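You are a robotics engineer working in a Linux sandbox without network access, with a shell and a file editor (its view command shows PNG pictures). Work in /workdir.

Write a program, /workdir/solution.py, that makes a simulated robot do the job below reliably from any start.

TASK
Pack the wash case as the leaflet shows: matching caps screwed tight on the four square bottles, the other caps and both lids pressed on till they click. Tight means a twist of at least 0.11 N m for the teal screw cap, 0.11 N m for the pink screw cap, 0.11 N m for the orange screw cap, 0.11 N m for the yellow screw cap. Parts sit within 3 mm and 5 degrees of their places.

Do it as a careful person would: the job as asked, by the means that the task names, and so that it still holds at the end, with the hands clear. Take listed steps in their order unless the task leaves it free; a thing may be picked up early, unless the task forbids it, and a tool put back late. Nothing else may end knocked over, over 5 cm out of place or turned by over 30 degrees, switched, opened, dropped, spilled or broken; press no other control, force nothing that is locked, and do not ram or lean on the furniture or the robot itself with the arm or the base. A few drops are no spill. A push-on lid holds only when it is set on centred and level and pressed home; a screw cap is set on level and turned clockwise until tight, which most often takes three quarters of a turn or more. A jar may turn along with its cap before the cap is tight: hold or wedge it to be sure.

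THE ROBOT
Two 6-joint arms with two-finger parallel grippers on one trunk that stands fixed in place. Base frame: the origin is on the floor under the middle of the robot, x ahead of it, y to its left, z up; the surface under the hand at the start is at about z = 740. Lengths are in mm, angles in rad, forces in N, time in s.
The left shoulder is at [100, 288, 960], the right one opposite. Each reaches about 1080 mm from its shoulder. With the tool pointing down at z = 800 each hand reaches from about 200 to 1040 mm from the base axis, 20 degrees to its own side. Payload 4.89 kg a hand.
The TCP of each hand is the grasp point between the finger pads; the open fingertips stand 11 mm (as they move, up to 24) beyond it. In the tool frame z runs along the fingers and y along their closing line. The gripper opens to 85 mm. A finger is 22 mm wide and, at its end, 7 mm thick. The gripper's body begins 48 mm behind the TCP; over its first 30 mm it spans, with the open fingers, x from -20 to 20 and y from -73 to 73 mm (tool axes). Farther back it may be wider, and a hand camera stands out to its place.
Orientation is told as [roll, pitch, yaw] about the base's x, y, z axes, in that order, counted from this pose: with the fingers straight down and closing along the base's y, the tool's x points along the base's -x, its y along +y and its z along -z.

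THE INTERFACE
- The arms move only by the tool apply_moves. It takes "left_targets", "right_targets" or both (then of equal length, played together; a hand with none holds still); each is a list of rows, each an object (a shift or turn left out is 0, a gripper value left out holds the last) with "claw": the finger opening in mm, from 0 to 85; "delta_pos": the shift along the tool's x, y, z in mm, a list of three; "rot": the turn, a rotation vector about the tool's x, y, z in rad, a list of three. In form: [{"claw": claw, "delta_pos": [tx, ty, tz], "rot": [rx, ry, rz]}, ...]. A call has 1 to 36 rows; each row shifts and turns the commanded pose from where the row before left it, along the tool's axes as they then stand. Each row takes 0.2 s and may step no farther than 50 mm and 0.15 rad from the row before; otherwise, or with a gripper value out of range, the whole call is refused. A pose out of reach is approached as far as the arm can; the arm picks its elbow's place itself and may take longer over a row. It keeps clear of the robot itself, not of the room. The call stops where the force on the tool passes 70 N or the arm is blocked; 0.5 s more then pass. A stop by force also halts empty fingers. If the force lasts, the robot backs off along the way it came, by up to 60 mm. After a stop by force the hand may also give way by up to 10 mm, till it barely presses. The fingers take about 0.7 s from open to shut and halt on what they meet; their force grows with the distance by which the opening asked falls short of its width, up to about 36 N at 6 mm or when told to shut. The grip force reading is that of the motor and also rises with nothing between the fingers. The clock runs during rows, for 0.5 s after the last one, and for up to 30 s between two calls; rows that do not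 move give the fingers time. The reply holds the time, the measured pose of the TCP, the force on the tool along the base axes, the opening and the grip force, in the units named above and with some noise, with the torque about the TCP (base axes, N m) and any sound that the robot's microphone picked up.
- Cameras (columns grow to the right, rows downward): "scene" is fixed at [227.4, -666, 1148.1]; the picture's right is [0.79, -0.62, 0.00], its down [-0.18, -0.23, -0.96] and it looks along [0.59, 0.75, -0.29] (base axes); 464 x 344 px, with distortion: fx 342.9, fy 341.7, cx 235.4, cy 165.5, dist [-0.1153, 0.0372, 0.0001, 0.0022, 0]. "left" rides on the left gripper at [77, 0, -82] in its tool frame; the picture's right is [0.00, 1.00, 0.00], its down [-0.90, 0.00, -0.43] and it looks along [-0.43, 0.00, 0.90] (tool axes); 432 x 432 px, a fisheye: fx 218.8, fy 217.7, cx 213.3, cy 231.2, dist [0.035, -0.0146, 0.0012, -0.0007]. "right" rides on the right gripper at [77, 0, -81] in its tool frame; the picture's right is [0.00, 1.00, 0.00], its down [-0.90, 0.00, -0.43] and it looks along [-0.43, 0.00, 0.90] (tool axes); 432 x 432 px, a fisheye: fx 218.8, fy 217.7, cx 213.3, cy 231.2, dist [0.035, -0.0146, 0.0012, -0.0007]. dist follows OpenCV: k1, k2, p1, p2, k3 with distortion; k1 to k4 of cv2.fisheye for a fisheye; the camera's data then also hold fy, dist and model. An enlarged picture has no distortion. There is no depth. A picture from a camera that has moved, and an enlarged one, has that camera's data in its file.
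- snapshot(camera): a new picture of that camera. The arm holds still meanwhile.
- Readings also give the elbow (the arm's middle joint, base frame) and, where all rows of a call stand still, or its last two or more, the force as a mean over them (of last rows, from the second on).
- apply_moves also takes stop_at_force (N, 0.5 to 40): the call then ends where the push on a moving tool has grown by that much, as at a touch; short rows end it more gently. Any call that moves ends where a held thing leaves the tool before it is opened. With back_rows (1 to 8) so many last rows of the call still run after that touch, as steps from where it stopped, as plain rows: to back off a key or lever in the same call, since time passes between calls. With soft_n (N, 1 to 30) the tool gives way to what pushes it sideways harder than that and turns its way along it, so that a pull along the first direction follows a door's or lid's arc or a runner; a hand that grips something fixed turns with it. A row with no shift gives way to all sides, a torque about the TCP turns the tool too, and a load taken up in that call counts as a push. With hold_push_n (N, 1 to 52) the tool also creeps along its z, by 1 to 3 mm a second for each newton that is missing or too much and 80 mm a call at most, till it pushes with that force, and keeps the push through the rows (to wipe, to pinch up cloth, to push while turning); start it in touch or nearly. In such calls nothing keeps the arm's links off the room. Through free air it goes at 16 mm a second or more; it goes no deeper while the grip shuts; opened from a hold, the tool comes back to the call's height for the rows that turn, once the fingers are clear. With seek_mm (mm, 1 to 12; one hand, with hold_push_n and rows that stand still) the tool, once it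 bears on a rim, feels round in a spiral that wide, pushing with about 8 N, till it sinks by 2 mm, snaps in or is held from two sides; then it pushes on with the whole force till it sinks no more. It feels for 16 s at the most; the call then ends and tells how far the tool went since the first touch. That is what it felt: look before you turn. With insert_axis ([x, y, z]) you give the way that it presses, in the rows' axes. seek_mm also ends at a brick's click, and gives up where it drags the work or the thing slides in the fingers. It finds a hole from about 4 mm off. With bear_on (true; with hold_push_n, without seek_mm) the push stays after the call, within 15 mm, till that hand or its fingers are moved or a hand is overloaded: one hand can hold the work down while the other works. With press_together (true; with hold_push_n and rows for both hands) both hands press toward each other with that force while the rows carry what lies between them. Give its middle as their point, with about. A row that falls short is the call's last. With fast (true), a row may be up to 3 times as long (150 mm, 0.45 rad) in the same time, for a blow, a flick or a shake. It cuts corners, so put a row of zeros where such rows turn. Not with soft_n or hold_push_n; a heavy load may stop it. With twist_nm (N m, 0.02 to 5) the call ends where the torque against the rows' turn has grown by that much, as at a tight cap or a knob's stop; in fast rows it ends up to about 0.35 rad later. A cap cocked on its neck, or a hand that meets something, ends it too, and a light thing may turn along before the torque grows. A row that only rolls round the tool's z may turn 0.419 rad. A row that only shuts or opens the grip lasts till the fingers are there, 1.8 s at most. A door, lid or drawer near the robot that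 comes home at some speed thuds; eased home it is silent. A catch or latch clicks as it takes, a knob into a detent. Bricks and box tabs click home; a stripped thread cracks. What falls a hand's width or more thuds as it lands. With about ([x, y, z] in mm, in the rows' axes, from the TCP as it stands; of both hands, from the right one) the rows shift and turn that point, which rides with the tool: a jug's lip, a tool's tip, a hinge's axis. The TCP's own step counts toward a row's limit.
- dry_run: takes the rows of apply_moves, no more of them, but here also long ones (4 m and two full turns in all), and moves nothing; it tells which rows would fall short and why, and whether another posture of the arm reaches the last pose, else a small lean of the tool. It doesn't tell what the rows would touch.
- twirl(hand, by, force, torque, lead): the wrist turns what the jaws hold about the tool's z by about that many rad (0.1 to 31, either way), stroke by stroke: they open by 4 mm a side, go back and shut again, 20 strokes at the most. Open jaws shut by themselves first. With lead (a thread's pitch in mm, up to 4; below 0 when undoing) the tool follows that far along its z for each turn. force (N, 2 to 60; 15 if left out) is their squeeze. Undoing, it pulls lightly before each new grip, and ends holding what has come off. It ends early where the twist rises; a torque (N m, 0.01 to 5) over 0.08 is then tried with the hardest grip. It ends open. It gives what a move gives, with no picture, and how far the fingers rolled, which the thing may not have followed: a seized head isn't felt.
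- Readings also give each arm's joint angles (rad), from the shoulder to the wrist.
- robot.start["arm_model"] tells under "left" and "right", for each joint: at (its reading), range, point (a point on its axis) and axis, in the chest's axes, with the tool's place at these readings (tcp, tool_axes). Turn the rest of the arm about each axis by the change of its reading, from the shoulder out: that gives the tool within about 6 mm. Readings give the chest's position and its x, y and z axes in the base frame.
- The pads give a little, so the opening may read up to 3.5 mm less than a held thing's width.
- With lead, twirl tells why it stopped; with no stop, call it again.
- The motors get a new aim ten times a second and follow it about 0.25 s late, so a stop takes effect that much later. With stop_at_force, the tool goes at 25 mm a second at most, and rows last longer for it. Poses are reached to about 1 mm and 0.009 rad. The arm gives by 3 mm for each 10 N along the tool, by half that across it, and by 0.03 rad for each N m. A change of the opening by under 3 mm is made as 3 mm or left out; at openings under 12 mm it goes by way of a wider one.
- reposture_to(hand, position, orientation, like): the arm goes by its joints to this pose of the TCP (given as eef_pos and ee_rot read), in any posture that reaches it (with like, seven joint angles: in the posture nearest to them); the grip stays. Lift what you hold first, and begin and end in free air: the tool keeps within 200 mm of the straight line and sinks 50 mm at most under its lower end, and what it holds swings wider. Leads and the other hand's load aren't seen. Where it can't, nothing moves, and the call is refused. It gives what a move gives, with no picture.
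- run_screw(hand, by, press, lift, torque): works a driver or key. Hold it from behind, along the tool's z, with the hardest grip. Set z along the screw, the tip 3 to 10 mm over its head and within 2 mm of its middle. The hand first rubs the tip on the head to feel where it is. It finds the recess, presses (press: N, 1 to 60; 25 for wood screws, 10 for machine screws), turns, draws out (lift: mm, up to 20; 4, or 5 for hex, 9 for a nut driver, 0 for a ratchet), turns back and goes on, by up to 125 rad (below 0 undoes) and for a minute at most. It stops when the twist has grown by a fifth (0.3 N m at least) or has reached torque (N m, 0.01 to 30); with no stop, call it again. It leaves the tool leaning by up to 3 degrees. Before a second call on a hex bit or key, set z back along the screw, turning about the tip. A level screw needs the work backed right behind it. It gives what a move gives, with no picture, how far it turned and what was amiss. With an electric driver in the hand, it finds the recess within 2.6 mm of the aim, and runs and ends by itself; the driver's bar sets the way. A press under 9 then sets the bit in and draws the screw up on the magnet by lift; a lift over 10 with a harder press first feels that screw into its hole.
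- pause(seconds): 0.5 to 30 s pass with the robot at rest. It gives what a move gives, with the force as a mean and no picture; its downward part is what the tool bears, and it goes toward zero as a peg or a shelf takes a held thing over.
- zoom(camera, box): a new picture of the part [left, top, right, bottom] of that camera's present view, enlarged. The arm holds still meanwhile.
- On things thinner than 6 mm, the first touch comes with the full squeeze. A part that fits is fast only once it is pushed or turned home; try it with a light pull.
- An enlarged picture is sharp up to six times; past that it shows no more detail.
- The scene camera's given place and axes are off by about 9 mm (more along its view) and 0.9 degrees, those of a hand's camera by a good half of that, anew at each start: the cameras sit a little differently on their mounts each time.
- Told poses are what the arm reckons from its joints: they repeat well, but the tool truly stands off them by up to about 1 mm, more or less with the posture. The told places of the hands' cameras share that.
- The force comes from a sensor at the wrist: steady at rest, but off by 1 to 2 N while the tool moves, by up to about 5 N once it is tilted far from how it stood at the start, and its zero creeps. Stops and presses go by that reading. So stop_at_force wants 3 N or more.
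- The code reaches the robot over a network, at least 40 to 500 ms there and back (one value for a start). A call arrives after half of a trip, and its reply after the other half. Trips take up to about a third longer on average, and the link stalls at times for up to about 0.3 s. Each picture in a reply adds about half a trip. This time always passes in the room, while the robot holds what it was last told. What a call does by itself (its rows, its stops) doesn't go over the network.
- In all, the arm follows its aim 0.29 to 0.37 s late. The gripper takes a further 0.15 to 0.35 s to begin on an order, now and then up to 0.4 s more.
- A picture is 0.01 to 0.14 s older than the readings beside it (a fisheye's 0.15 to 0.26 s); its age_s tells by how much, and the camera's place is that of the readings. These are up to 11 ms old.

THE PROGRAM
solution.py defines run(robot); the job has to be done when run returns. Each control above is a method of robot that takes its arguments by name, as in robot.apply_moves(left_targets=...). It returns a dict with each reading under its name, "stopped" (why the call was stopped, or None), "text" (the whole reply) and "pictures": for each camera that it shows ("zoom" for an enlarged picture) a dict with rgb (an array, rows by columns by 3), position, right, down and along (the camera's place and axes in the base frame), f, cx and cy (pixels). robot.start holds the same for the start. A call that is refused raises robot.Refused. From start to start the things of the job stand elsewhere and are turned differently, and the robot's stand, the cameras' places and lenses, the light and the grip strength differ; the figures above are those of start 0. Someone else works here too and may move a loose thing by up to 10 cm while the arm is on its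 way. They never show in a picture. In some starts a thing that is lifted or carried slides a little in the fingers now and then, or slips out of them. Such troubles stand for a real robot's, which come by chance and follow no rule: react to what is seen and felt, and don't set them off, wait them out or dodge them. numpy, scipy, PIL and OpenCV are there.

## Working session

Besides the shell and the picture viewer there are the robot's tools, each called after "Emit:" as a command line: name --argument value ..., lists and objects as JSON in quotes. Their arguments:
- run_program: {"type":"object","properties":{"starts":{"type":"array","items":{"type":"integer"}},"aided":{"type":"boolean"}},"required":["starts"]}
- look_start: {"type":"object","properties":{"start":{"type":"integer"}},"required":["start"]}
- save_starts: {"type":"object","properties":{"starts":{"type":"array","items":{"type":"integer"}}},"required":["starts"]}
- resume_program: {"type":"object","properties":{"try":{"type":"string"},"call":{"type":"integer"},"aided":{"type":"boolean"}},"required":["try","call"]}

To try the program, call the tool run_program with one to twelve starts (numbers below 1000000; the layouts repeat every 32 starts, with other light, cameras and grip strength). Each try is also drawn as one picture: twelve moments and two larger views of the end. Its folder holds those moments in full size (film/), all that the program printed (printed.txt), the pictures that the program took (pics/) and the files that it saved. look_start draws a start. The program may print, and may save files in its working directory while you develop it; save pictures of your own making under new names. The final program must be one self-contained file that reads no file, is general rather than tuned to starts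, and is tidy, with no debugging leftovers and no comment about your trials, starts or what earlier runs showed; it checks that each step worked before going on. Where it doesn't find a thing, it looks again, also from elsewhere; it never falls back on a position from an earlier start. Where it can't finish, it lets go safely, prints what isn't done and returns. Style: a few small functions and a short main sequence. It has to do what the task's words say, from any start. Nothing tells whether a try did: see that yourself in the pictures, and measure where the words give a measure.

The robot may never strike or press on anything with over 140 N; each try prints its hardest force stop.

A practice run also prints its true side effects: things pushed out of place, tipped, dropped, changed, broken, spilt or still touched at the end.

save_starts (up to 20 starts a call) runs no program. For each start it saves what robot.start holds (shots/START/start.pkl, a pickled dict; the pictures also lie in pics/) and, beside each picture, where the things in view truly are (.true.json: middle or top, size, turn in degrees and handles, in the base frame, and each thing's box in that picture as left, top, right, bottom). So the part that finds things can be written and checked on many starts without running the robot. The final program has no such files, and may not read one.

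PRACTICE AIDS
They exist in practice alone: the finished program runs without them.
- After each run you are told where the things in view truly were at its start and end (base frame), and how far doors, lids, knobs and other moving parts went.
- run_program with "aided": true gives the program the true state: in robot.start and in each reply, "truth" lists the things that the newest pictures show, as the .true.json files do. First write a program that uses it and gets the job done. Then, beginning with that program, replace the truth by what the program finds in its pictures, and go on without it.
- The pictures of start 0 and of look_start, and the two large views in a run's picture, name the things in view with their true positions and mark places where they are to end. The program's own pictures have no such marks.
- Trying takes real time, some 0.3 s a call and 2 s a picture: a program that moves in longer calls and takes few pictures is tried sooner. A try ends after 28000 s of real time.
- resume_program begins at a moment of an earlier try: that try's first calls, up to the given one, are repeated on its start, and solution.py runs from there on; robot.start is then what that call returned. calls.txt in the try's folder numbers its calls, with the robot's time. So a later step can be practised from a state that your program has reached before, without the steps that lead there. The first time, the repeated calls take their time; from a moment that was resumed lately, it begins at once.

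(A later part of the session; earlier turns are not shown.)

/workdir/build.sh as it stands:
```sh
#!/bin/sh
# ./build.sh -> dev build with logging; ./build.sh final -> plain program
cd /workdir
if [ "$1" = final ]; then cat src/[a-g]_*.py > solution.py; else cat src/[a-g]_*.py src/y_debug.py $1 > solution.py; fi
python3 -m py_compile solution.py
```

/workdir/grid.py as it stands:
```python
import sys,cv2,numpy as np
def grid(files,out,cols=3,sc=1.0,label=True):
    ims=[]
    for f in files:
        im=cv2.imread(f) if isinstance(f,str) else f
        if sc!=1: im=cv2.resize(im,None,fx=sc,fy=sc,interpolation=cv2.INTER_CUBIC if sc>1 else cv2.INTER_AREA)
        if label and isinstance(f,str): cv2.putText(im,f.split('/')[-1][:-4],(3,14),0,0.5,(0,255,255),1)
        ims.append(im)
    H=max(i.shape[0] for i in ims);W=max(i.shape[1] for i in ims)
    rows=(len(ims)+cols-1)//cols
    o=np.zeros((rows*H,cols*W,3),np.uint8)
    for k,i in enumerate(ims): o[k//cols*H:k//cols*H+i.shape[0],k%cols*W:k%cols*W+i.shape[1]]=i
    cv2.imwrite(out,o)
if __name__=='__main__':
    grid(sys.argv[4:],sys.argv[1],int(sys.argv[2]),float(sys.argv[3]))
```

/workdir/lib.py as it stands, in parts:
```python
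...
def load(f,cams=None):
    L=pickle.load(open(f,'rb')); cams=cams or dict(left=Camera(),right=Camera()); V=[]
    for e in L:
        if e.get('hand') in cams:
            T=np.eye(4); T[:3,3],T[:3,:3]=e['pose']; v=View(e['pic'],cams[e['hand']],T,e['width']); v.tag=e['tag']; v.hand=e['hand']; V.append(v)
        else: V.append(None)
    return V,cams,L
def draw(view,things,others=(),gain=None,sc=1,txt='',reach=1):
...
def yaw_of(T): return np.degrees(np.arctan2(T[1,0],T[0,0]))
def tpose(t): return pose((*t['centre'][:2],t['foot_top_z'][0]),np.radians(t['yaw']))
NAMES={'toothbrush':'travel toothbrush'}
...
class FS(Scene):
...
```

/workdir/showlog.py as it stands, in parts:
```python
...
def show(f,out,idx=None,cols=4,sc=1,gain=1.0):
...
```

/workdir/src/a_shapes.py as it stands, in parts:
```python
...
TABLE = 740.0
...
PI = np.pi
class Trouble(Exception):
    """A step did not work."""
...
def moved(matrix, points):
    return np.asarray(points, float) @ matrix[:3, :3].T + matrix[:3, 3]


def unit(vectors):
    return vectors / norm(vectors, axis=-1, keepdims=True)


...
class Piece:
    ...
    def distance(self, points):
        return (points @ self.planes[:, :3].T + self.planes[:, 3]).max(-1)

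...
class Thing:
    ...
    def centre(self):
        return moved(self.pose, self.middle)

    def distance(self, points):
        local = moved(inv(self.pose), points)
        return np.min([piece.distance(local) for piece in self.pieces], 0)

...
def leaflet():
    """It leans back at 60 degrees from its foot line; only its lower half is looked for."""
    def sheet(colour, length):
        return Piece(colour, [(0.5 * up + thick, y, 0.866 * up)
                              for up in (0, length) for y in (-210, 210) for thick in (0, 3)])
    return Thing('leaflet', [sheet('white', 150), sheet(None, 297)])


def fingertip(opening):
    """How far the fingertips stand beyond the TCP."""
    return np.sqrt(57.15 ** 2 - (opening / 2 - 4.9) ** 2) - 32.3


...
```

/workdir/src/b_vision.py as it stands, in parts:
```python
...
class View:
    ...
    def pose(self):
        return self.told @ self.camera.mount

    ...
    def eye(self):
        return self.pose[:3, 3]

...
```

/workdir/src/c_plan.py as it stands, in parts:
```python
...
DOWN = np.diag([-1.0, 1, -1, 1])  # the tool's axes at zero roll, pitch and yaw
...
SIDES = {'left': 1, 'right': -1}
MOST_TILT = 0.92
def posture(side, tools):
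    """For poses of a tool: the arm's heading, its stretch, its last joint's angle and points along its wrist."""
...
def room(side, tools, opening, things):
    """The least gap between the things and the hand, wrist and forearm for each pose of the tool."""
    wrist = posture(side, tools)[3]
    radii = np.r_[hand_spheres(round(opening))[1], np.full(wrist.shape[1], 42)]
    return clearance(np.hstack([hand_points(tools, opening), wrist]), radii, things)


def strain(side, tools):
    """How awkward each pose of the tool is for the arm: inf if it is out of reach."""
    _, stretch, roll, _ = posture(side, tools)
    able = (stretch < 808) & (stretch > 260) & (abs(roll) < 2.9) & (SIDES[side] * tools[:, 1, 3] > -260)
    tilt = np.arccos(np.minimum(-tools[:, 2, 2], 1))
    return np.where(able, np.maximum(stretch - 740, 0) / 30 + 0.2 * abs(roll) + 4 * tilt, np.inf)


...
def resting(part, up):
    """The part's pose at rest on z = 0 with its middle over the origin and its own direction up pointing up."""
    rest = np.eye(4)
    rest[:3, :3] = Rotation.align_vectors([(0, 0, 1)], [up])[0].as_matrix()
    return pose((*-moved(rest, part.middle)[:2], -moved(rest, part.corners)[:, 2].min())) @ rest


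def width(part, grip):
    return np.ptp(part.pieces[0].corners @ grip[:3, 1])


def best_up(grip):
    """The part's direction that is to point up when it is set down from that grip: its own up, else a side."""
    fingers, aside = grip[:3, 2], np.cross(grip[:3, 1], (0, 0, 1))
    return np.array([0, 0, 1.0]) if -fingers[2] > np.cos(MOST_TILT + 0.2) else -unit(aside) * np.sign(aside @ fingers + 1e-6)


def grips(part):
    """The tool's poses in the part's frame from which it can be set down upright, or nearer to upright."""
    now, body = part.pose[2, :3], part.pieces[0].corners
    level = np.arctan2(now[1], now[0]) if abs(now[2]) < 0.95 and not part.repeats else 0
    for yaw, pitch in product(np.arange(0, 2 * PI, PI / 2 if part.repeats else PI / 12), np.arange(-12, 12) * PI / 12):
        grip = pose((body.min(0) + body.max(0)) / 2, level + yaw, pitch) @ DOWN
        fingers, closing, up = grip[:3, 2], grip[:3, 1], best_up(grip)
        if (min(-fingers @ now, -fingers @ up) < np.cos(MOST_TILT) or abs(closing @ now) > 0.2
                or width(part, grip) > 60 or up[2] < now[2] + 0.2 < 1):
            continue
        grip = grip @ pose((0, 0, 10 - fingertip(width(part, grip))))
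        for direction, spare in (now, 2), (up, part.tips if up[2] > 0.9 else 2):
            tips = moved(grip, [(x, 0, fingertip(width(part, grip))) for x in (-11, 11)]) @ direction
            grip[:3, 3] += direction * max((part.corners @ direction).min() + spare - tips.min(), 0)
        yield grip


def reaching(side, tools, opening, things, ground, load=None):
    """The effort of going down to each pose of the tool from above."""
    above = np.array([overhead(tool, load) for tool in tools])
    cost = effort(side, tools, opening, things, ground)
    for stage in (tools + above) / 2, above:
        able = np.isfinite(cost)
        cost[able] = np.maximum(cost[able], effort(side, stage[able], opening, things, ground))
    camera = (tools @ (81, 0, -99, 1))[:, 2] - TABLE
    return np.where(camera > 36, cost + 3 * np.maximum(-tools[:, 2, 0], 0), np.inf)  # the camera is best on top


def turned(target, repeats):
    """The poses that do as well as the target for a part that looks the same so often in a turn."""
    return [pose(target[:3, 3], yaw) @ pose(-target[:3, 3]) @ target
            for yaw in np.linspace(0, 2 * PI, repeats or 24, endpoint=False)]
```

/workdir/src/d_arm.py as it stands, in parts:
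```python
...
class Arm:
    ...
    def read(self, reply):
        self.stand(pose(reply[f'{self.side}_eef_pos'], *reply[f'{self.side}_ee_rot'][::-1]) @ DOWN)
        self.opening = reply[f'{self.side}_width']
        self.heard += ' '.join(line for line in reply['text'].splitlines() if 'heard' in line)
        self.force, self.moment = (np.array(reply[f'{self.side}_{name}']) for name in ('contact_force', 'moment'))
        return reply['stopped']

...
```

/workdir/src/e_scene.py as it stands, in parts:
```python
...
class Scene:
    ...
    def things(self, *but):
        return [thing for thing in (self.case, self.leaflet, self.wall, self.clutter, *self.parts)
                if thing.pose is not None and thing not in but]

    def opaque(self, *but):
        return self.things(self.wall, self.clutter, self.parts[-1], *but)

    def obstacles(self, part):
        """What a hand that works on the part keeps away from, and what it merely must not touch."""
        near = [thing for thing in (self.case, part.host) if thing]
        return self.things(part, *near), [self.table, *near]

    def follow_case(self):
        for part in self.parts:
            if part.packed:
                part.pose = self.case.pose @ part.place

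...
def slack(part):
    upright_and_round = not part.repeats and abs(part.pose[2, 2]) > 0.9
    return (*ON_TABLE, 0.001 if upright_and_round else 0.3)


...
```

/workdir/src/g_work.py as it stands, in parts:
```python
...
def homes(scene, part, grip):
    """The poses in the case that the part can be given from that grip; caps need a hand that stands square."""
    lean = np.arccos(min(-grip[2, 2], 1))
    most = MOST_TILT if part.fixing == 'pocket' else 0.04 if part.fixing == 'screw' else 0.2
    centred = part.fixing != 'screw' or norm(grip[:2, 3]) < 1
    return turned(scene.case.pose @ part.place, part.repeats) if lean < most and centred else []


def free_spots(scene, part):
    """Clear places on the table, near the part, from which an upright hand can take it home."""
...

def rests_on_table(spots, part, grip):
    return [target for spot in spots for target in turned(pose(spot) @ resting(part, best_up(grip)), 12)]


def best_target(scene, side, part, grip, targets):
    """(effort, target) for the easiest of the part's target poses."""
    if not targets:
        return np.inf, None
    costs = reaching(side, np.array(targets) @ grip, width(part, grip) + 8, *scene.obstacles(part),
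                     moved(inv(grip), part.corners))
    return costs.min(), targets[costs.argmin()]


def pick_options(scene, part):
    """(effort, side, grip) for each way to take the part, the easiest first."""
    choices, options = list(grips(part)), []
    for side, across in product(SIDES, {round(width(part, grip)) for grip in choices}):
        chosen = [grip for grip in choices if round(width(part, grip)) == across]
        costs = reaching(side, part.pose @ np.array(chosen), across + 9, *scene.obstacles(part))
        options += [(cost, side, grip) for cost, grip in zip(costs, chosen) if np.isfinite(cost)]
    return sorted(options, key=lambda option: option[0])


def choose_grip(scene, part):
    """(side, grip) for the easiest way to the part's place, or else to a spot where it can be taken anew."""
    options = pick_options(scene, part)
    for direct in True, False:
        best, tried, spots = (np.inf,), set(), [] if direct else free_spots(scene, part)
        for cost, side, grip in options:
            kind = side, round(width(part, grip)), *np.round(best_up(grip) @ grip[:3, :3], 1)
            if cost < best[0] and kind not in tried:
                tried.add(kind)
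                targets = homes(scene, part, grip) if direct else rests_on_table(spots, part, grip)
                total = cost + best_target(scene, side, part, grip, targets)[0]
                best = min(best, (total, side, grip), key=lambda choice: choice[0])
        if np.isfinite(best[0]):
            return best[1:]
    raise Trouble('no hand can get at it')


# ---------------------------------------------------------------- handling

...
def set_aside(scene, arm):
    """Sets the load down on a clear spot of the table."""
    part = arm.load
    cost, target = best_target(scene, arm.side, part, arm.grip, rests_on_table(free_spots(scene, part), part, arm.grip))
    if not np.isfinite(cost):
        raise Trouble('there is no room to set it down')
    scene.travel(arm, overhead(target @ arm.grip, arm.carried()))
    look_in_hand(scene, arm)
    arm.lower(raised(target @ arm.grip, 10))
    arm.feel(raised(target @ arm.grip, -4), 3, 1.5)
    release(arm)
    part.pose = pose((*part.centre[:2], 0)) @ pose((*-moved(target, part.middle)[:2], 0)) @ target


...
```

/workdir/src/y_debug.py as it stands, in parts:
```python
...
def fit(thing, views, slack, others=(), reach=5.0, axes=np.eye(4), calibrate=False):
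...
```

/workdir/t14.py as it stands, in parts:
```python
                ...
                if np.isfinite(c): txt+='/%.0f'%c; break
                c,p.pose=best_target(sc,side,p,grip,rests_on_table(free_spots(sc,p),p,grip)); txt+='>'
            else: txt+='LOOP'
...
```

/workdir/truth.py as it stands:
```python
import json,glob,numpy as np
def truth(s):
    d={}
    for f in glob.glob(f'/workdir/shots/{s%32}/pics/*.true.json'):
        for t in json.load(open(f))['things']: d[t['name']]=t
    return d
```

```bash
cd /workdir && cat > t15.py <<'E'
from lib import *
def prep(s,upto):
    tr=truth(s); sc=FS(); sc.case.pose=tpose(tr['wash case']); sc.wall.pose[1,3]=max(576,max(t['centre'][1] for t in tr.values())+60); sc.leaflet.pose=pose((max(880,max(t['centre'][0] for t in tr.values())+30),100,TABLE))
    for i,p in enumerate(sc.parts):
        n=NAMES.get(p.name,p.name)
        if n in tr: p.pose=tpose(tr[n])
        p.packed=i<upto
    sc.follow_case(); return sc
sc=prep(2,7); p=sc.parts[7]; print(p.centre,sc.wall.pose[1,3],sc.leaflet.pose[:3,3],len(pick_options(sc,p)),len(free_spots(sc,p)),sorted((round(float(t.distance(p.centre[None])[0])),t.name) for t in sc.things(p))[:3])
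for s in (2,4,5,18,20,23,24,30):
    sc=prep(s,13); p=sc.parts[13]; p.pose=pose((700,200,TABLE)); sp=free_spots(sc,p); p.pose=pose(sp[0],s)@resting(p,(1,0,0))
    o=pick_options(sc,p); G=list(grips(p))
    print(s,p.centre,'closed end at %.0f deg'%np.degrees(np.arctan2(p.pose[1,2],p.pose[0,2])),len(G),len(o),len(free_spots(sc,p)),[( 'cam z %.0f'%((p.pose@g@(81,0,-99,1))[2]-740), [ (sd[0],round(float(posture(sd,(p.pose@g)[None])[1][0])),round(float(posture(sd,(p.pose@g)[None])[2][0]),1),round(float(room(sd,(p.pose@g)[None],31,sc.things(p))[0]))) for sd in SIDES]) for g in G])
print(G[0])
E
python3 t15.py
```

```text
[1086.  254.  749.] 576.0 [1116.  100.  740.] 0 10 [(30, 'leaflet'), (71, 'toothbrush'), (187, 'spray bottle')]
2 [690. 230. 751.] closed end at -65 deg 2 0 10 [('cam z 40', [('l', 700, 2.5, -14), ('r', 745, 1.6, -14)]), ('cam z 154', [('l', 700, -0.7, -3), ('r', 745, -1.6, -3)])]
4 [690. 260. 751.] closed end at 49 deg 2 0 10 [('cam z 40', [('l', 662, -2.6, -10), ('r', 1035, -3.0, 20)]), ('cam z 154', [('l', 662, 0.5, -10), ('r', 1035, 0.1, 20)])]
5 [690. 230. 751.] closed end at 106 deg 2 0 10 [('cam z 40', [('l', 463, -1.5, -7), ('r', 912, -2.3, 20)]), ('cam z 154', [('l', 463, 1.7, -7), ('r', 912, 0.9, 20)])]
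18 [690. 290. 751.] closed end at 131 deg 2 0 10 [('cam z 40', [('l', 402, -1.0, -20), ('r', 882, -1.8, 20)]), ('cam z 154', [('l', 402, 2.2, -20), ('r', 882, 1.3, 20)])]
20 [690. 260. 751.] closed end at -114 deg 2 0 10 [('cam z 40', [('l', 532, 1.4, -25), ('r', 670, 0.4, -25)]), ('cam z 154', [('l', 532, -1.7, -15), ('r', 670, -2.7, -15)])]
23 [690. 320. 751.] closed end at 58 deg 2 0 10 [('cam z 40', [('l', 640, -2.6, -74), ('r', 1078, -3.0, 20)]), ('cam z 154', [('l', 640, 0.6, -74), ('r', 1078, 0.2, 20)])]
24 [690. 230. 751.] closed end at 115 deg 2 0 10 [('cam z 40', [('l', 440, -1.2, 2), ('r', 885, -2.1, 20)]), ('cam z 154', [('l', 440, 1.9, 2), ('r', 885, 1.0, 20)])]
30 [690. 290. 751.] closed end at 99 deg 2 0 10 [('cam z 40', [('l', 490, -1.8, -59), ('r', 985, -2.4, 20)]), ('cam z 154', [('l', 490, 1.3, -59), ('r', 985, 0.7, 20)])]
[[-0.707  0.    -0.707 16.119]
 [ 0.     1.     0.     0.   ]
 [ 0.707  0.    -0.707 39.119]
 [ 0.     0.     0.     1.   ]]
```

```bash
cd /workdir && python3 - <<'E'
f='src/c_plan.py'; s=open(f).read()
a=s.index("def best_up(grip):"); b=s.index("def reaching(")
s=s[:a]+'''def best_up(grip):
    """The part's direction that is to point up when it is set down from that grip: its own up, else a side."""
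    fingers = grip[:3, 2]
    return np.array([0, 0, 1.0]) if -fingers[2] > np.cos(MOST_TILT) else -unit(fingers * (1, 1, 0) + 1e-9)


def grips(part, now):
    """The tool's poses in the frame of a part that rests with its direction now pointing up."""
    body = part.pieces[0].corners
    yaws = np.arange(0, 2 * PI, PI / 2 if part.repeats else PI / 12)
    if abs(now[2]) < 0.95 and not part.repeats:
        yaws += np.arctan2(now[1], now[0])
    leans = [(pitch, 0) for pitch in np.arange(-12, 12) * PI / 12] + [(0, PI / 2), (0, -PI / 2)] * part.hollow
    for yaw, lean in product(yaws, leans):
        grip = pose((body.min(0) + body.max(0)) / 2, yaw, *lean) @ DOWN
        fingers, closing, up, across = grip[:3, 2], grip[:3, 1], best_up(grip), width(part, grip)
        if min(-fingers @ now, -fingers @ up) < np.cos(MOST_TILT) or abs(closing @ now) > 0.2 or across > 60:
            continue
        grip = grip @ pose((0, 0, 10 - fingertip(across)))
        for direction, spare in (now, 2), (up, part.tips if up[2] > 0.9 else 2):
            tips = moved(grip, [(x, 0, fingertip(across)) for x in (-11, 11)]) @ direction
            grip[:3, 3] += direction * max((part.corners @ direction).min() + spare - tips.min(), 0)
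        yield grip


'''+s[b:]
open(f,'w').write(s)
f='src/g_work.py'; s=open(f).read()
a=s.index("def rests_on_table("); b=s.index("def best_target(")
s=s[:a]+'''def rests_on_table(scene, spots, part, grip):
    """Poses on the spots that the part can be given from that grip; lying ones must suit the grip that follows."""
    up = best_up(grip)
    targets = [target for spot in spots for target in turned(pose(spot) @ resting(part, up), 12)]
    if up[2] > 0.9 or not targets:
        return targets
    costs = np.min([reaching(side, np.array(targets) @ after, width(part, after) + 9, *scene.obstacles(part))
                    for after in grips(part, up) if best_up(after)[2] > 0.9 for side in SIDES], 0)
    return [target for target, cost in zip(targets, costs) if cost <= costs.min() + 1]


'''+s[b:]
s=s.replace("list(grips(part)), []","list(grips(part, part.pose[2, :3])), []")
s=s.replace("rests_on_table(free_spots(scene, part), part, arm.grip))","targets)").replace("""    part = arm.load
    cost, target = best_target(scene, arm.side, part, arm.grip, targets)""","""    part = arm.load
    targets = rests_on_table(scene, free_spots(scene, part), part, arm.grip)
    cost, target = best_target(scene, arm.side, part, arm.grip, targets)""")
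a=s.index("def choose_grip("); b=s.index("# ---------------------------------------------------------------- handling")
s=s[:a]+'''def easiest(scene, part, options, targets):
    """(side, grip) of the option that is easiest together with its best target among targets(grip), or None."""
    best, choice, tried = np.inf, None, set()
    for cost, side, grip in options:
        kind = side, round(width(part, grip)), *np.round(best_up(grip) @ grip[:3, :3], 1)
        if cost < best and kind not in tried:
            tried.add(kind)
            total = cost + best_target(scene, side, part, grip, targets(grip))[0]
            if total < best:
                best, choice = total, (side, grip)
    return choice


def choose_grip(scene, part):
    """(side, grip) for the way home; else to a spot where the part is more upright; else to any clear spot."""
    options = pick_options(scene, part)
    choice = easiest(scene, part, options, lambda grip: homes(scene, part, grip))
    spots = [] if choice else free_spots(scene, part)
    for some in [option for option in options if best_up(option[2])[2] > min(part.pose[2, 2] + 0.2, 0.9)], options:
        choice = choice or easiest(scene, part, some, lambda grip: rests_on_table(scene, spots, part, grip))
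    if not choice:
        raise Trouble('no hand can get at it')
    return choice


'''+s[b:]
open(f,'w').write(s)
E
sed -i 's/rests_on_table(free_spots(sc,p),p,grip)/rests_on_table(sc,free_spots(sc,p),p,grip)/' t14.py
cat > t15.py <<'E'
from lib import *
import sys
def prep(s,upto):
    tr=truth(s); sc=FS(); sc.case.pose=tpose(tr['wash case']); sc.wall.pose[1,3]=max(576,max(t['centre'][1] for t in tr.values())+60); sc.leaflet.pose=pose((950,0,TABLE))
    for i,p in enumerate(sc.parts):
        n=NAMES.get(p.name,p.name)
        if n in tr: p.pose=tpose(tr[n])
        p.packed=i<upto
    sc.follow_case(); return sc,tr
def chain(sc,p):
    txt=''
    try:
        for k in range(4):
            side,grip=choose_grip(sc,p); c,t=best_target(sc,side,p,grip,homes(sc,p,grip)); txt+='%s%d'%(side[0],round(np.degrees(np.arccos(min(1,-(p.pose@grip)[2,2])))))
            if np.isfinite(c): return txt
            c,p.pose=best_target(sc,side,p,grip,rests_on_table(sc,free_spots(sc,p),p,grip)); txt+='>'
        return txt+'LOOP'
    except Trouble as e: return txt+'FAIL'
if __name__=='__main__':
  rng=np.random.default_rng(int(sys.argv[1]))
  for s in range(int(sys.argv[1]),32,4):
    sc,tr=prep(s,13); p=sc.parts[13]; out=[]; t0=time.time()
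    for n in ('teal screw cap','pink screw cap','lotion bottle','lip balm','soap case'):
        c=tr[n]['centre']; yaw=rng.uniform(-PI,PI); p.pose=pose((*c[:2],TABLE),yaw)@resting(p,(1,0,0))
        if sc.leaflet.distance(p.centre[None])[0]<20: continue
        t=chain(sc,p); out.append(t+(' %s'%[c[:2].astype(int).tolist(),round(np.degrees(yaw)),sc.wall.pose[1,3]] if 'FAIL' in t or 'LOOP' in t else ''))
    print(s,'%.0fs'%(time.time()-t0),' | '.join(out),flush=True)
E
(python3 t15.py 0 > /tmp/a.txt 2>&1 &  python3 t15.py 1 > /tmp/b.txt 2>&1; wait); cat /tmp/a.txt /tmp/b.txt; ./build.sh
```

```text
0 6s l0>l45>l0 | l45>l0 | l45>l0 | l0>l45>l0 | l45>l0
4 6s l0>l45>l0 | r45>r0 | l45>l0 | l45>l0 | l0>l45>l0
8 8s l0>l45>l0 | l0>l45>l0 | l45>l0 | l15>l45>l0 | r45>l0
12 6s r15>r45>r0 | l15>l45>l0 | l45>l0 | l45>r0 | l45>l0
16 5s r0>r45>r0 | l15>l45>l0 | l45>l0 | l45>l0 | l45>l0
20 6s r0>r45>r0 | l45>l45>l0 | l0>l45>l0 | l0>l45>l0 | l0>l45>l0
24 5s l45>l0 | l0>l45>l0 | l15>l45>l0 | l45>l0 | l0>l45>l0
28 4s l0>l45>l0 | l45>l0 | l45>l0 | l0>l45>l0 | l0>l45>l0
1 7s r45>r0 | r45>r0 | l0>l45>l0 | l0>l45>l0 | l30>l45>l0
5 6s l15>l45>l0 | l45>l0 | l30>l45>l0 | l45>l0 | l45>l0
9 7s l45>l0 | l45>l0 | l0>r45>l0 | l45>l0 | l0>l45>l0
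Traceback (most recent call last):
  File "/workdir/t15.py", line 26, in <module>
    t=chain(sc,p); out.append(t+(' %s'%[c[:2].astype(int).tolist(),round(np.degrees(yaw)),sc.wall.pose[1,3]] if 'FAIL' in t or 'LOOP' in t else ''))
                                        ^^^^^^^^^^^^
AttributeError: 'list' object has no attribute 'astype'
```

```bash
cd /workdir && sed -i 's/c\[:2\].astype(int).tolist()/c[:2]/' t15.py && python3 t15.py 13 2>&1 | tail -5
```

```text
13 5s l45>r0 | l0>l45>l0 | l0>l45>l0 | l45>l0 | l30>l45>l0
17 6s l0>r45>l0 | l0>l45>l0 | l0>l45>l0 | l45>l0 | r0>r45>r0
21 5s l45>l0 | l45>l0 | l15>l45>l0 | l45>r0 | r0>l45>r0
25 3s FAIL [[984.0, 221.0], -33, np.float64(576.0)] | l45>l0 | l15>l45>l0 | l45>l0 | l45>l0
29 5s l0>l45>l0 | l45>l0 | l0>l45>l0 | l45>r0 | l45>l0
```

Emit:
run_program --starts '[26]'

```text
start 26: the program ran to its end; ended at 828 s after 361 calls; force stops 0; side effects: none; picture: runs/015_start26/film.png
truly, at the start (base frame, mm): wash case middle [582.0, -14.0, 754.0], turned 176.0 degrees; shampoo bottle middle [572.0, 327.0, 776.0], turned -160.0 degrees; conditioner bottle middle [813.0, 305.0, 776.0], turned 72.0 degrees; shower gel bottle middle [644.0, 364.0, 776.0], turned 169.0 degrees; lotion bottle middle [657.0, 114.0, 776.0], turned 123.0 degrees; spray bottle middle [771.0, 180.0, 777.0], turned -145.0 degrees; cream pot middle [451.0, 119.0, 762.0], turned -165.0 degrees; travel toothbrush middle [702.0, 260.0, 785.0], turned -108.0 degrees; lip balm middle [752.0, 425.0, 771.0], turned 170.0 degrees; soap case middle [584.0, 403.0, 769.0], turned 29.0 degrees; teal screw cap middle [729.0, 127.0, 749.0], turned 74.0 degrees; pink screw cap middle [751.0, 329.0, 749.0], turned 47.0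 degrees; orange screw cap middle [639.0, 240.0, 749.0], turned -50.0 degrees; yellow screw cap middle [852.0, 392.0, 749.0], turned -15.0 degrees; purple spray cap middle [837.0, -44.0, 753.0], turned 90.0 degrees; white pot lid middle [790.0, 97.0, 747.0], turned -102.0 degrees
truly, at the end (base frame, mm): wash case middle [581.0, -15.0, 754.0], turned 176.0 degrees; shampoo bottle middle [666.0, -51.0, 782.0], turned 173.0 degrees; conditioner bottle middle [608.0, -47.0, 782.0], turned 85.0 degrees; shower gel bottle middle [550.0, -43.0, 782.0], turned 176.0 degrees; lotion bottle middle [493.0, -38.0, 782.0], turned 86.0 degrees; spray bottle middle [771.0, 180.0, 777.0], turned -145.0 degrees; cream pot middle [451.0, 119.0, 762.0], turned -165.0 degrees; travel toothbrush middle [702.0, 260.0, 785.0], turned -108.0 degrees; lip balm middle [752.0, 425.0, 771.0], turned 170.0 degrees; soap case middle [584.0, 403.0, 769.0], turned 29.0 degrees; teal screw cap middle [666.0, -51.0, 815.0], turned 37.0 degrees; pink screw cap middle [751.0, 329.0, 749.0], turned 47.0 degrees; orange screw cap middle [639.0, 240.0, 749.0], turned -50.0 degrees; yellow screw cap middle [852.0, 392.0, 749.0], turned -15.0 degrees; purple spray cap middle [837.0, -44.0, 753.0], turned 90.0 degrees; white pot lid middle [790.0, 97.0, 747.0], turned -102.0 degrees
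teal screw cap: it does not get tight
teal screw cap: it is not to be seen
teal screw cap: it is not to be seen
teal screw cap: it is not to be seen
teal screw cap: it is not to be seen
teal screw cap: it is not to be seen
teal screw cap: it is not to be seen
teal screw cap: it is not to be seen
teal screw cap: it is not to be seen
teal screw cap: it is not to be seen
Not done: teal screw cap, pink screw cap, orange screw cap, yellow screw cap, toothbrush, cream pot, spray bottle, soap case, lip balm, green tube cap, white pot lid, purple spray cap, clear lid
```

```bash
cd /workdir && grep -v "^ *[0-9]* *found" runs/015_start26/log.txt | cut -c1-260 | awk 'NR<=32 || /teal screw cap/ {p=1} {print}' | sed -n '1,30p'; echo ...; awk '/== pack teal/{p=1} p{print} /TROUBLE/{exit}' runs/015_start26/log.txt | cut -c1-330
```

```text
   0  - let_go
   0 == survey
  29    FIT find_case wash case #3 q=0.68 d [ 1.46 -0.81  0.03] deg [0.   0.   1.48] at [577.5  -8.8 754. ]
  37    FIT calibrate wash case #12 q=0.97 d [ 3.93 -4.98 -0.02] deg [-0.02  0.03 -0.25] at [581.4 -13.8 754. ]
  50    FIT calibrate wash case #15 q=0.95 d [0.57 0.35 0.02] deg [-0.01  0.02  0.08] at [582.  -13.4 754. ]
  56 == pack shampoo bottle
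  56  - choose_grip shampoo bottle
  56    grip left [ 0.   0.  55.6] fingers [ 0.  0. -1.] yaw [0.28 0.   0.  ]
  63    FIT look_at shampoo bottle #16 q=0.64 d [ 0.71 -0.13  0.  ] deg [-0.    0.    4.24] at [571.3 327.8 776.1]
  64    pick>claw t=81.5 l [570.7 328.8 883.8] w 43.2 F [-0.4  0.  -0.1] Mz 0.0 | left joints allow a turn about the tool's z of: [3.142, -2.793]
  67    FIT look_at shampoo bottle #17 q=0.75 d [-0.23 -0.1  -0.03] deg [-0.   -0.    0.28] at [571.  327.7 776.1]
  70    pick>claw t=91.3 l [571.5 327.4 795.9] w 32.8 F [ 0.5 -0.4  1. ] Mz 0.01 | left joints allow a turn about the tool's z of: [3.316, -2.793]
  71    FIT look_at shampoo bottle #18 q=0.39 d [ 0.53  1.15 -0.05] deg [0.   0.   3.87] at [571.6 328.9 776. ]
  81    FIT look_in_hand shampoo bottle #19 q=0.69 d [-0.01 -0.02  0.68] deg [-0.01  0.24  0.03] at [666.9 -49.6 894.8]
  81    FIT look_at_case wash case #19 q=0.99 d [-0.85  0.06 -0.  ] deg [-0.    0.   -0.11] at [581.1 -13.4 754. ]
  86    FIT look_in_hand shampoo bottle #20 q=0.79 d [-0.59 -0.    0.84] deg [-0.1   1.46  1.58] at [667.2 -49.  825.8]
  86    FIT look_at_case wash case #20 q=0.94 d [0.42 0.13 0.02] deg [-0.   -0.01  0.03] at [581.5 -13.2 754. ]
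  92    insert>feel t=109.0 l [664.7 -50.4 809.9] w 32.8 F [ 1.   0.3 -0.6] Mz 0.0 | left joints allow a turn about the tool's z of: [3.316, -2.618] stopped in row 10 (left hand): the force on the tool changed by as much as was asked; the commanded pose now li
  95    FIT sits_home shampoo bottle #21 q=0.89 d [-0.59 -0.57 -0.87] deg [ 0.05  0.4  -0.22] at [665.8 -49.4 781.2]
  95 == pack conditioner bottle
  95  - choose_grip conditioner bottle
  95    grip left [ 0.   0.  55.6] fingers [ 0.  0. -1.] yaw [-0.32  0.   -0.  ]
  98    FIT look_at conditioner bottle #22 q=0.90 d [ 0.54 -0.06  0.05] deg [-0.01  0.02  0.4 ] at [812.7 306.  776.1]
  99    pick>claw t=118.0 l [810.7 306.6 883.3] w 43.2 F [ 0.8 -0.4 -0.3] Mz -0.01 | left joints allow a turn about the tool's z of: [2.618, -3.316]
 101    FIT look_at conditioner bottle #23 q=0.91 d [0.17 0.24 0.03] deg [-0.01  0.01  0.1 ] at [812.9 306.2 776.2]
 106    pick>claw t=127.7 l [812.1 305.9 795.8] w 32.8 F [ 0.3 -0.5  0.4] Mz 0.01 | left joints allow a turn about the tool's z of: [2.618, -3.316]
 107    FIT look_at conditioner bottle #24 q=0.79 d [ 0.84 -0.21 -0.06] deg [0.01 0.01 2.62] at [813.7 306.  776.1]
 115    FIT look_in_hand conditioner bottle #25 q=0.88 d [-0.14 -0.01  0.67] deg [-0.01  1.06  0.03] at [608.8 -44.6 895.7]
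 115    FIT look_at_case wash case #25 q=0.99 d [-0.62 -0.71 -0.01] deg [-0.   -0.   -0.42] at [580.9 -14.  754. ]
 121    FIT look_in_hand conditioner bottle #26 q=0.85 d [-0.66 -0.02  0.74] deg [0.   0.77 0.84] at [607.5 -46.2 826.5]
...
 223 == pack teal screw cap
 223  - choose_grip teal screw cap
 224    grip left [-0.    0.   27.32] fingers [ 0.  0. -1.] yaw [0.26 0.   0.  ]
 229    FIT look_at teal screw cap #40 q=0.69 d [ 0.34  0.14 -0.  ] deg [ 0. -0.  0.] at [727.4 127.8 749. ]
 231    pick>claw t=240.7 l [726.3 127.5 884.4] w 34.8 F [-0.3  0.2  0.3] Mz -0.02 | left joints allow a turn about the tool's z of: [3.491, -2.443]
 235    FIT look_at teal screw cap #41 q=0.55 d [-0.24  0.18 -0.01] deg [ 0. -0. -0.] at [727.2 128.  749. ]
 239    pick>claw t=251.0 l [726.8 128.  767.3] w 26.0 F [ 0.2 -0.6 -0.4] Mz -0.01 | left joints allow a turn about the tool's z of: [3.491, -2.443]
 240    FIT look_at teal screw cap #42 q=0.60 d [ 0.04  1.06 -0.01] deg [-0. -0.  0.] at [727.2 129.1 749. ]
 250    FIT look_in_hand teal screw cap #43 q=0.86 d [-0.   -0.    0.64] deg [-0.   -0.09 -0.  ] at [666.2 -51.1 868.7]
 250    FIT look_at_case wash case #43 q=0.91 d [-0.87  0.16 -0.  ] deg [-0.   -0.   -0.07] at [580.8 -14.  754.1]
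 254    FIT look_in_hand teal screw cap #44 q=0.84 d [-0.02 -0.04 -0.35] deg [ 0.   -0.42 -0.  ] at [665.7 -50.  849.3]
 254    FIT look_at_case wash case #44 q=0.87 d [-0.14  0.62  0.  ] deg [-0.    0.   -0.04] at [580.6 -13.4 754.1]
 262    insert>feel t=264.8 l [664.5 -50.4 843.7] w 26.0 F [ 0.3 -0.6 -1.2] Mz -0.02 | left joints allow a turn about the tool's z of: [3.142, -2.793] stopped in row 5 (left hand): the force on the tool changed by as much as was asked; the commanded pose now lies on the row's line, as far along as the tool got
 321    _run_code>screw t=307.6 l [666.6 -50.7 838. ] w 38.8 F [ 0.5 -0.1  0.1] Mz 0.0 | fingers rolled: 12.008 strokes: 5
 349    _run_code>screw t=330.6 l [666.5 -50.6 838.1] w 38.8 F [-0.3  0.6 -0.1] Mz 0.0 | fingers rolled: 0.349 strokes: 2 stopped: the twist at the wrist rose to the torque asked for
 350    screw>claw t=331.8 l [666.5 -50.6 838.1] w 33.6 F [-0.1  0.6 -0.1] Mz -0.01 | left joints allow a turn about the tool's z of: [3.142, -2.793]
 352    screw>roll t=334.1 l [666.4 -50.6 838.2] w 33.6 F [-0.1  0.2  0.3] Mz 0.0 | left joints allow a turn about the tool's z of: [3.491, -2.443]
 354    screw>claw t=335.7 l [666.4 -50.7 838.2] w 26.0 F [-0.2 -0.1  0.4] Mz -0.01 | left joints allow a turn about the tool's z of: [3.491, -2.443]
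 360    screw>roll t=339.8 l [666.5 -50.4 838.2] w 26.0 F [ 0.   0.6 -0.6] Mz 0.06 | left joints allow a turn about the tool's z of: [3.491, -2.443] stopped in row 16 (left hand): the torque grew by the amount asked; the commanded pose is now the measured one
 363    screw>roll t=341.3 l [666.5 -50.3 838.2] w 26.0 F [-0.1  0.5 -0.6] Mz 0.12 | left joints allow a turn about the tool's z of: [3.491, -2.443] stopped in row 4 (left hand): the torque grew by the amount asked; the commanded pose is now the measured one
 365    screw>claw t=343.1 l [666.5 -50.4 838.2] w 33.2 F [-0.1  0.3 -0.7] Mz -0.01 | left joints allow a turn about the tool's z of: [3.491, -2.443]
 367    screw>roll t=345.4 l [666.5 -50.4 838.3] w 33.2 F [0.8 0.  0.1] Mz -0.02 | left joints allow a turn about the tool's z of: [3.84, -2.094]
 368    screw>claw t=347.1 l [666.5 -50.4 838.3] w 26.0 F [ 0.8  0.2 -0.1] Mz -0.02 | left joints allow a turn about the tool's z of: [3.84, -2.094]
 371    screw>roll t=348.7 l [666.4 -50.3 838.3] w 26.0 F [0.7 0.2 0.2] Mz 0.06 | left joints allow a turn about the tool's z of: [3.84, -2.094] stopped in row 4 (left hand): the torque grew by the amount asked; the commanded pose is now the measured one
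 373    screw>roll t=350.3 l [666.4 -50.2 838.3] w 26.0 F [0.5 0.  0.5] Mz 0.08 | left joints allow a turn about the tool's z of: [3.84, -2.094] stopped in row 4 (left hand): the torque grew by the amount asked; the commanded pose is now the measured one
 375    screw>claw t=351.7 l [666.4 -50.2 838.3] w 33.6 F [ 0.9 -0.2  0.4] Mz -0.01 | left joints allow a turn about the tool's z of: [3.84, -2.094]
 376    screw>roll t=353.9 l [666.3 -50.2 838.2] w 33.6 F [ 0.1 -0.2 -0.2] Mz -0.01 | left joints allow a turn about the tool's z of: [4.189, -1.745]
 378    screw>claw t=355.4 l [666.3 -50.3 838.3] w 25.6 F [-0.2 -0.2 -0.3] Mz -0.01 | left joints allow a turn about the tool's z of: [4.189, -1.745]
 380    screw>roll t=357.1 l [666.2 -50.2 838.2] w 25.6 F [-0.3  0.2 -0.1] Mz 0.06 | left joints allow a turn about the tool's z of: [4.189, -1.745] stopped in row 5 (left hand): the torque grew by the amount asked; the commanded pose is now the measured one
 382    screw>roll t=358.7 l [666.1 -50.1 838.3] w 25.6 F [ 0.3 -0.1 -0.1] Mz 0.0 | left joints allow a turn about the tool's z of: [4.189, -1.745] stopped in row 4 (left hand): the torque grew by the amount asked; the commanded pose is now the measured one
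 384    screw>claw t=360.1 l [666.1 -50.2 838.4] w 33.6 F [ 0.2 -0.5 -0.2] Mz -0.02 | left joints allow a turn about the tool's z of: [4.189, -1.745]
 385    screw>roll t=362.4 l [665.9 -50.1 838.2] w 33.6 F [-0.1  0.1  0.3] Mz -0.02 | left joints allow a turn about the tool's z of: [4.712, -1.396]
 387    screw>claw t=364.0 l [665.9 -50.1 838.2] w 25.6 F [-0.2  0.3  0.5] Mz 0.0 | left joints allow a turn about the tool's z of: [4.712, -1.396]
 389    screw>roll t=365.6 l [666.  -50.1 838.2] w 25.6 F [0.  0.2 0.7] Mz 0.06 | left joints allow a turn about the tool's z of: [4.712, -1.396] stopped in row 4 (left hand): the torque grew by the amount asked; the commanded pose is now the measured one
 391    screw>roll t=367.2 l [666.  -50.1 838.2] w 25.6 F [-0.1  0.1  0.2] Mz 0.08 | left joints allow a turn about the tool's z of: [4.712, -1.396] stopped in row 4 (left hand): the torque grew by the amount asked; the commanded pose is now the measured one
 391 !! TROUBLE teal screw cap it does not get tight
```

```bash
cd /workdir && cat > show.py <<'E'
# show.py run n n n ... : logged views with the fitted outlines
from lib import *
import sys
def logged(run):
    V,cams,L=load(glob.glob(f'/workdir/runs/{run}*/log.pkl')[0])
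    for h in cams: cams[h].mount,cams[h].wood=L[-1]['cams'][h]
    return V,cams,L
def scene_at(L,n):
    sc=FS()
    for t in (sc.case,sc.leaflet,sc.wall,sc.clutter,*sc.parts): t.pose=L[n]['things'].get(t.name)
    return sc,{t.name:t for t in (sc.case,*sc.parts)}
def picture(V,L,n,sc_=1):
    sc,T=scene_at(L,n); ts=[]
    for who,name,before,after,q in L[n]['fits']: T[name].pose=after; ts.append(T[name])
    return draw(V[n],ts,sc.opaque(),sc=sc_,txt='%d '%n+' '.join('%s %.2f'%(f[1][:8],f[4]) for f in L[n]['fits']))
if __name__=='__main__':
    ims=[]; run=None
    for a in sys.argv[1:]:
        if '_' in a: V,cams,L=logged(a)
        else: ims.append(picture(V,L,int(a)))
    grid(ims,'v/a.png',3 if len(ims)!=4 else 2)
E
python3 show.py 015_ 17 18 20 41 42 44
```

```text
(no output)
```

View /workdir/v/a.png

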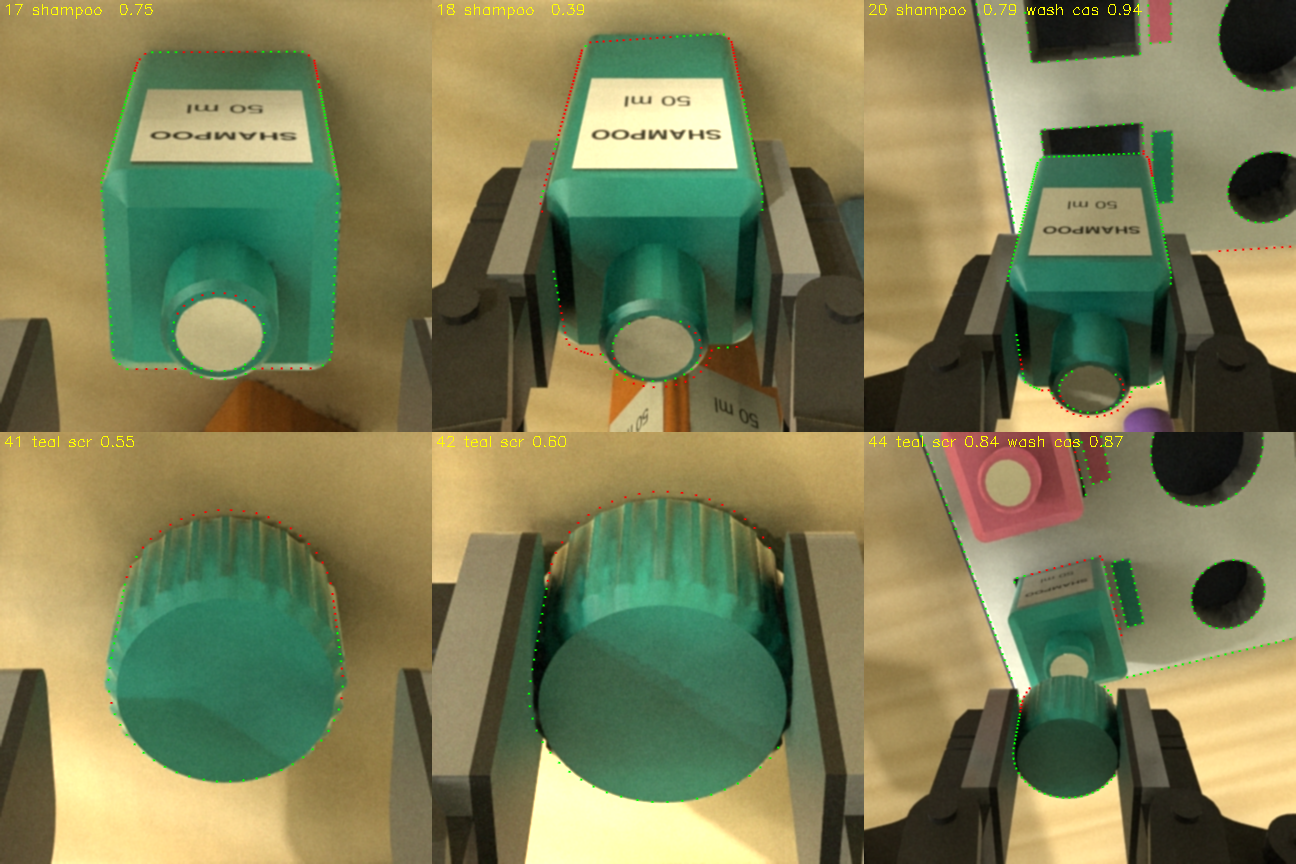

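```bash
cd /workdir && cat > t16.py <<'E'
from show import *
V,cams,L=logged('015_')
cam=cams['left']; M0=cam.mount.copy()
def vec(M): return np.r_[M[:3,3],Rotation.from_matrix(M[:3,:3]).as_rotvec()*1000]
print('logged',vec(M0))
def inhand():
    out=[]
    for n in (18,24,30,36,42):
        sc,T=scene_at(L,n); who,name,before,after,q=L[n]['fits'][0]; p=T[name]; p.pose=before
        q=fit(p,[V[n]],slack(p),sc.opaque(p),3); loc=inv(V[n].gripper.pose)@p.pose
        out.append('%s y%.2f q%.2f'%(n,moved(loc,p.middle)[1],q)+(' yaw %.1f'%((yaw_of(loc)+45)%90-45) if p.repeats else ''))
    print('    ',out)
inhand()
for ns in ([10,11,12],[10,11,12,19,20],[10,11,12,20],[10,11,12,4,5,6,7]):
    sc,T=scene_at(L,19); cam.mount=np.eye(4); c=sc.case
    oth=[] if 19 not in ns and 20 not in ns else [T['shampoo bottle']]
    q=fit(c,[V[n] for n in ns],(10,10,.3,.002,.002,.1),reach=12,calibrate=True); print(ns,'q%.2f'%q,vec(cam.mount),c.centre); inhand()
for n in (10,11,12): print(V[n].gripper.pose[:3,3],V[n].picture['f'],V[n].picture['cx'],V[n].picture['cy'])
pic=V[4].picture; print({k:v for k,v in pic.items() if k!='rgb'})
print(inv(V[4].gripper.pose)@V[4].told)
E
python3 t16.py
```

```text
logged [ 2.356  2.483 -2.148 -3.755  5.616  1.775]
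     ['18 y1.23 q0.39 yaw -4.2', '24 y1.03 q0.79 yaw -2.4', '30 y1.18 q0.56 yaw 0.2', '36 y-0.24 q0.89 yaw 2.3', '42 y0.71 q0.60']
[10, 11, 12] q0.97 [ 2.354  2.548 -2.141 -3.49   5.623  1.797] [581.394 -13.79  753.973]
     ['18 y1.23 q0.38 yaw -4.2', '24 y1.05 q0.77 yaw -2.5', '30 y1.18 q0.57 yaw 0.2', '36 y-0.24 q0.89 yaw 2.3', '42 y0.71 q0.60']
[10, 11, 12, 19, 20] q0.94 [ 1.69   2.494 -2.045 -3.734  8.726 -1.697] [581.397 -13.76  753.972]
     ['18 y0.91 q0.35 yaw -4.0', '24 y0.70 q0.81 yaw -2.0', '30 y0.99 q0.53 yaw 0.1', '36 y-0.24 q0.89 yaw 2.3', '42 y0.46 q0.56']
[10, 11, 12, 20] q0.94 [ 1.779  2.592 -2.054 -3.27   8.436 -2.247] [581.407 -13.758 753.971]
     ['18 y1.02 q0.36 yaw -4.3', '24 y0.88 q0.79 yaw -2.5', '30 y1.06 q0.57 yaw -0.0', '36 y-0.24 q0.89 yaw 2.3', '42 y0.53 q0.56']
[10, 11, 12, 4, 5, 6, 7] q0.95 [ 1.233  2.233 -2.075 -4.941 11.019 -0.895] [581.384 -13.705 753.975]
     ['18 y0.48 q0.44 yaw -3.1', '24 y0.57 q0.78 yaw -2.1', '30 y0.77 q0.59 yaw 0.0', '36 y-0.24 q0.89 yaw 2.3', '42 y0.22 q0.57']
[578.138  -8.6   887.709] 238.1 216.4 260.2
[578.96   -8.19  890.277] 270.8 201.6 294.9
[577.211  -7.887 890.006] 241.0 213.2 264.5
{'position': array([ 800.5,   58.9, 1032.1]), 'right': array([ 1.   ,  0.003, -0.004]), 'down': array([ 0.004, -0.901,  0.433]), 'along': array([-0.002, -0.433, -0.901]), 'f': 218.8, 'cx': 213.3, 'cy': 231.2, 'fy': 217.7, 'dist': array([ 0.035, -0.015,  0.001, -0.001]), 'model': 'fisheye', 'age_s': 0.196}
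[[  0.002  -0.904  -0.428  77.501]
 [  1.      0.002  -0.001   0.345]
 [  0.002  -0.428   0.904 -81.6  ]
 [  0.      0.      0.      1.   ]]
```

```bash
cd /workdir && python3 - <<'E'
from lib import *
C=np.array([truth(s)['wash case']['centre'][:2] for s in range(32)])
print(C.min(0),C.max(0)); print(np.sort(norm(C-(60,420),axis=1))[-8:],np.sort(norm(C-(60,-420),axis=1))[-8:])
for z in (805,890,950):
    r=np.arange(800,950); t=np.array([pose((60+x,420,z))@DOWN for x in r]); print(z,r[np.isfinite(strain('left',t))].max())
E
sed -n 1,12p runs/015_start26/calls.txt | cut -c1-200
```

```text
[519. -67.] [793. 104.]
[804.682 804.824 807.759 809.484 825.788 826.831 827.162 847.439] [831.222 840.472 841.154 841.799 841.799 842.602 846.535 891.826]
805 913
890 899
950 884
1 2.2 s apply_moves
2 6.0 s apply_moves
3 6.3 s snapshot
4 8.9 s apply_moves
5 9.2 s snapshot
6 11.6 s apply_moves
7 11.8 s snapshot
8 14.4 s apply_moves
9 14.7 s snapshot
10 18.6 s apply_moves
11 22.8 s apply_moves
12 23.1 s snapshot
```

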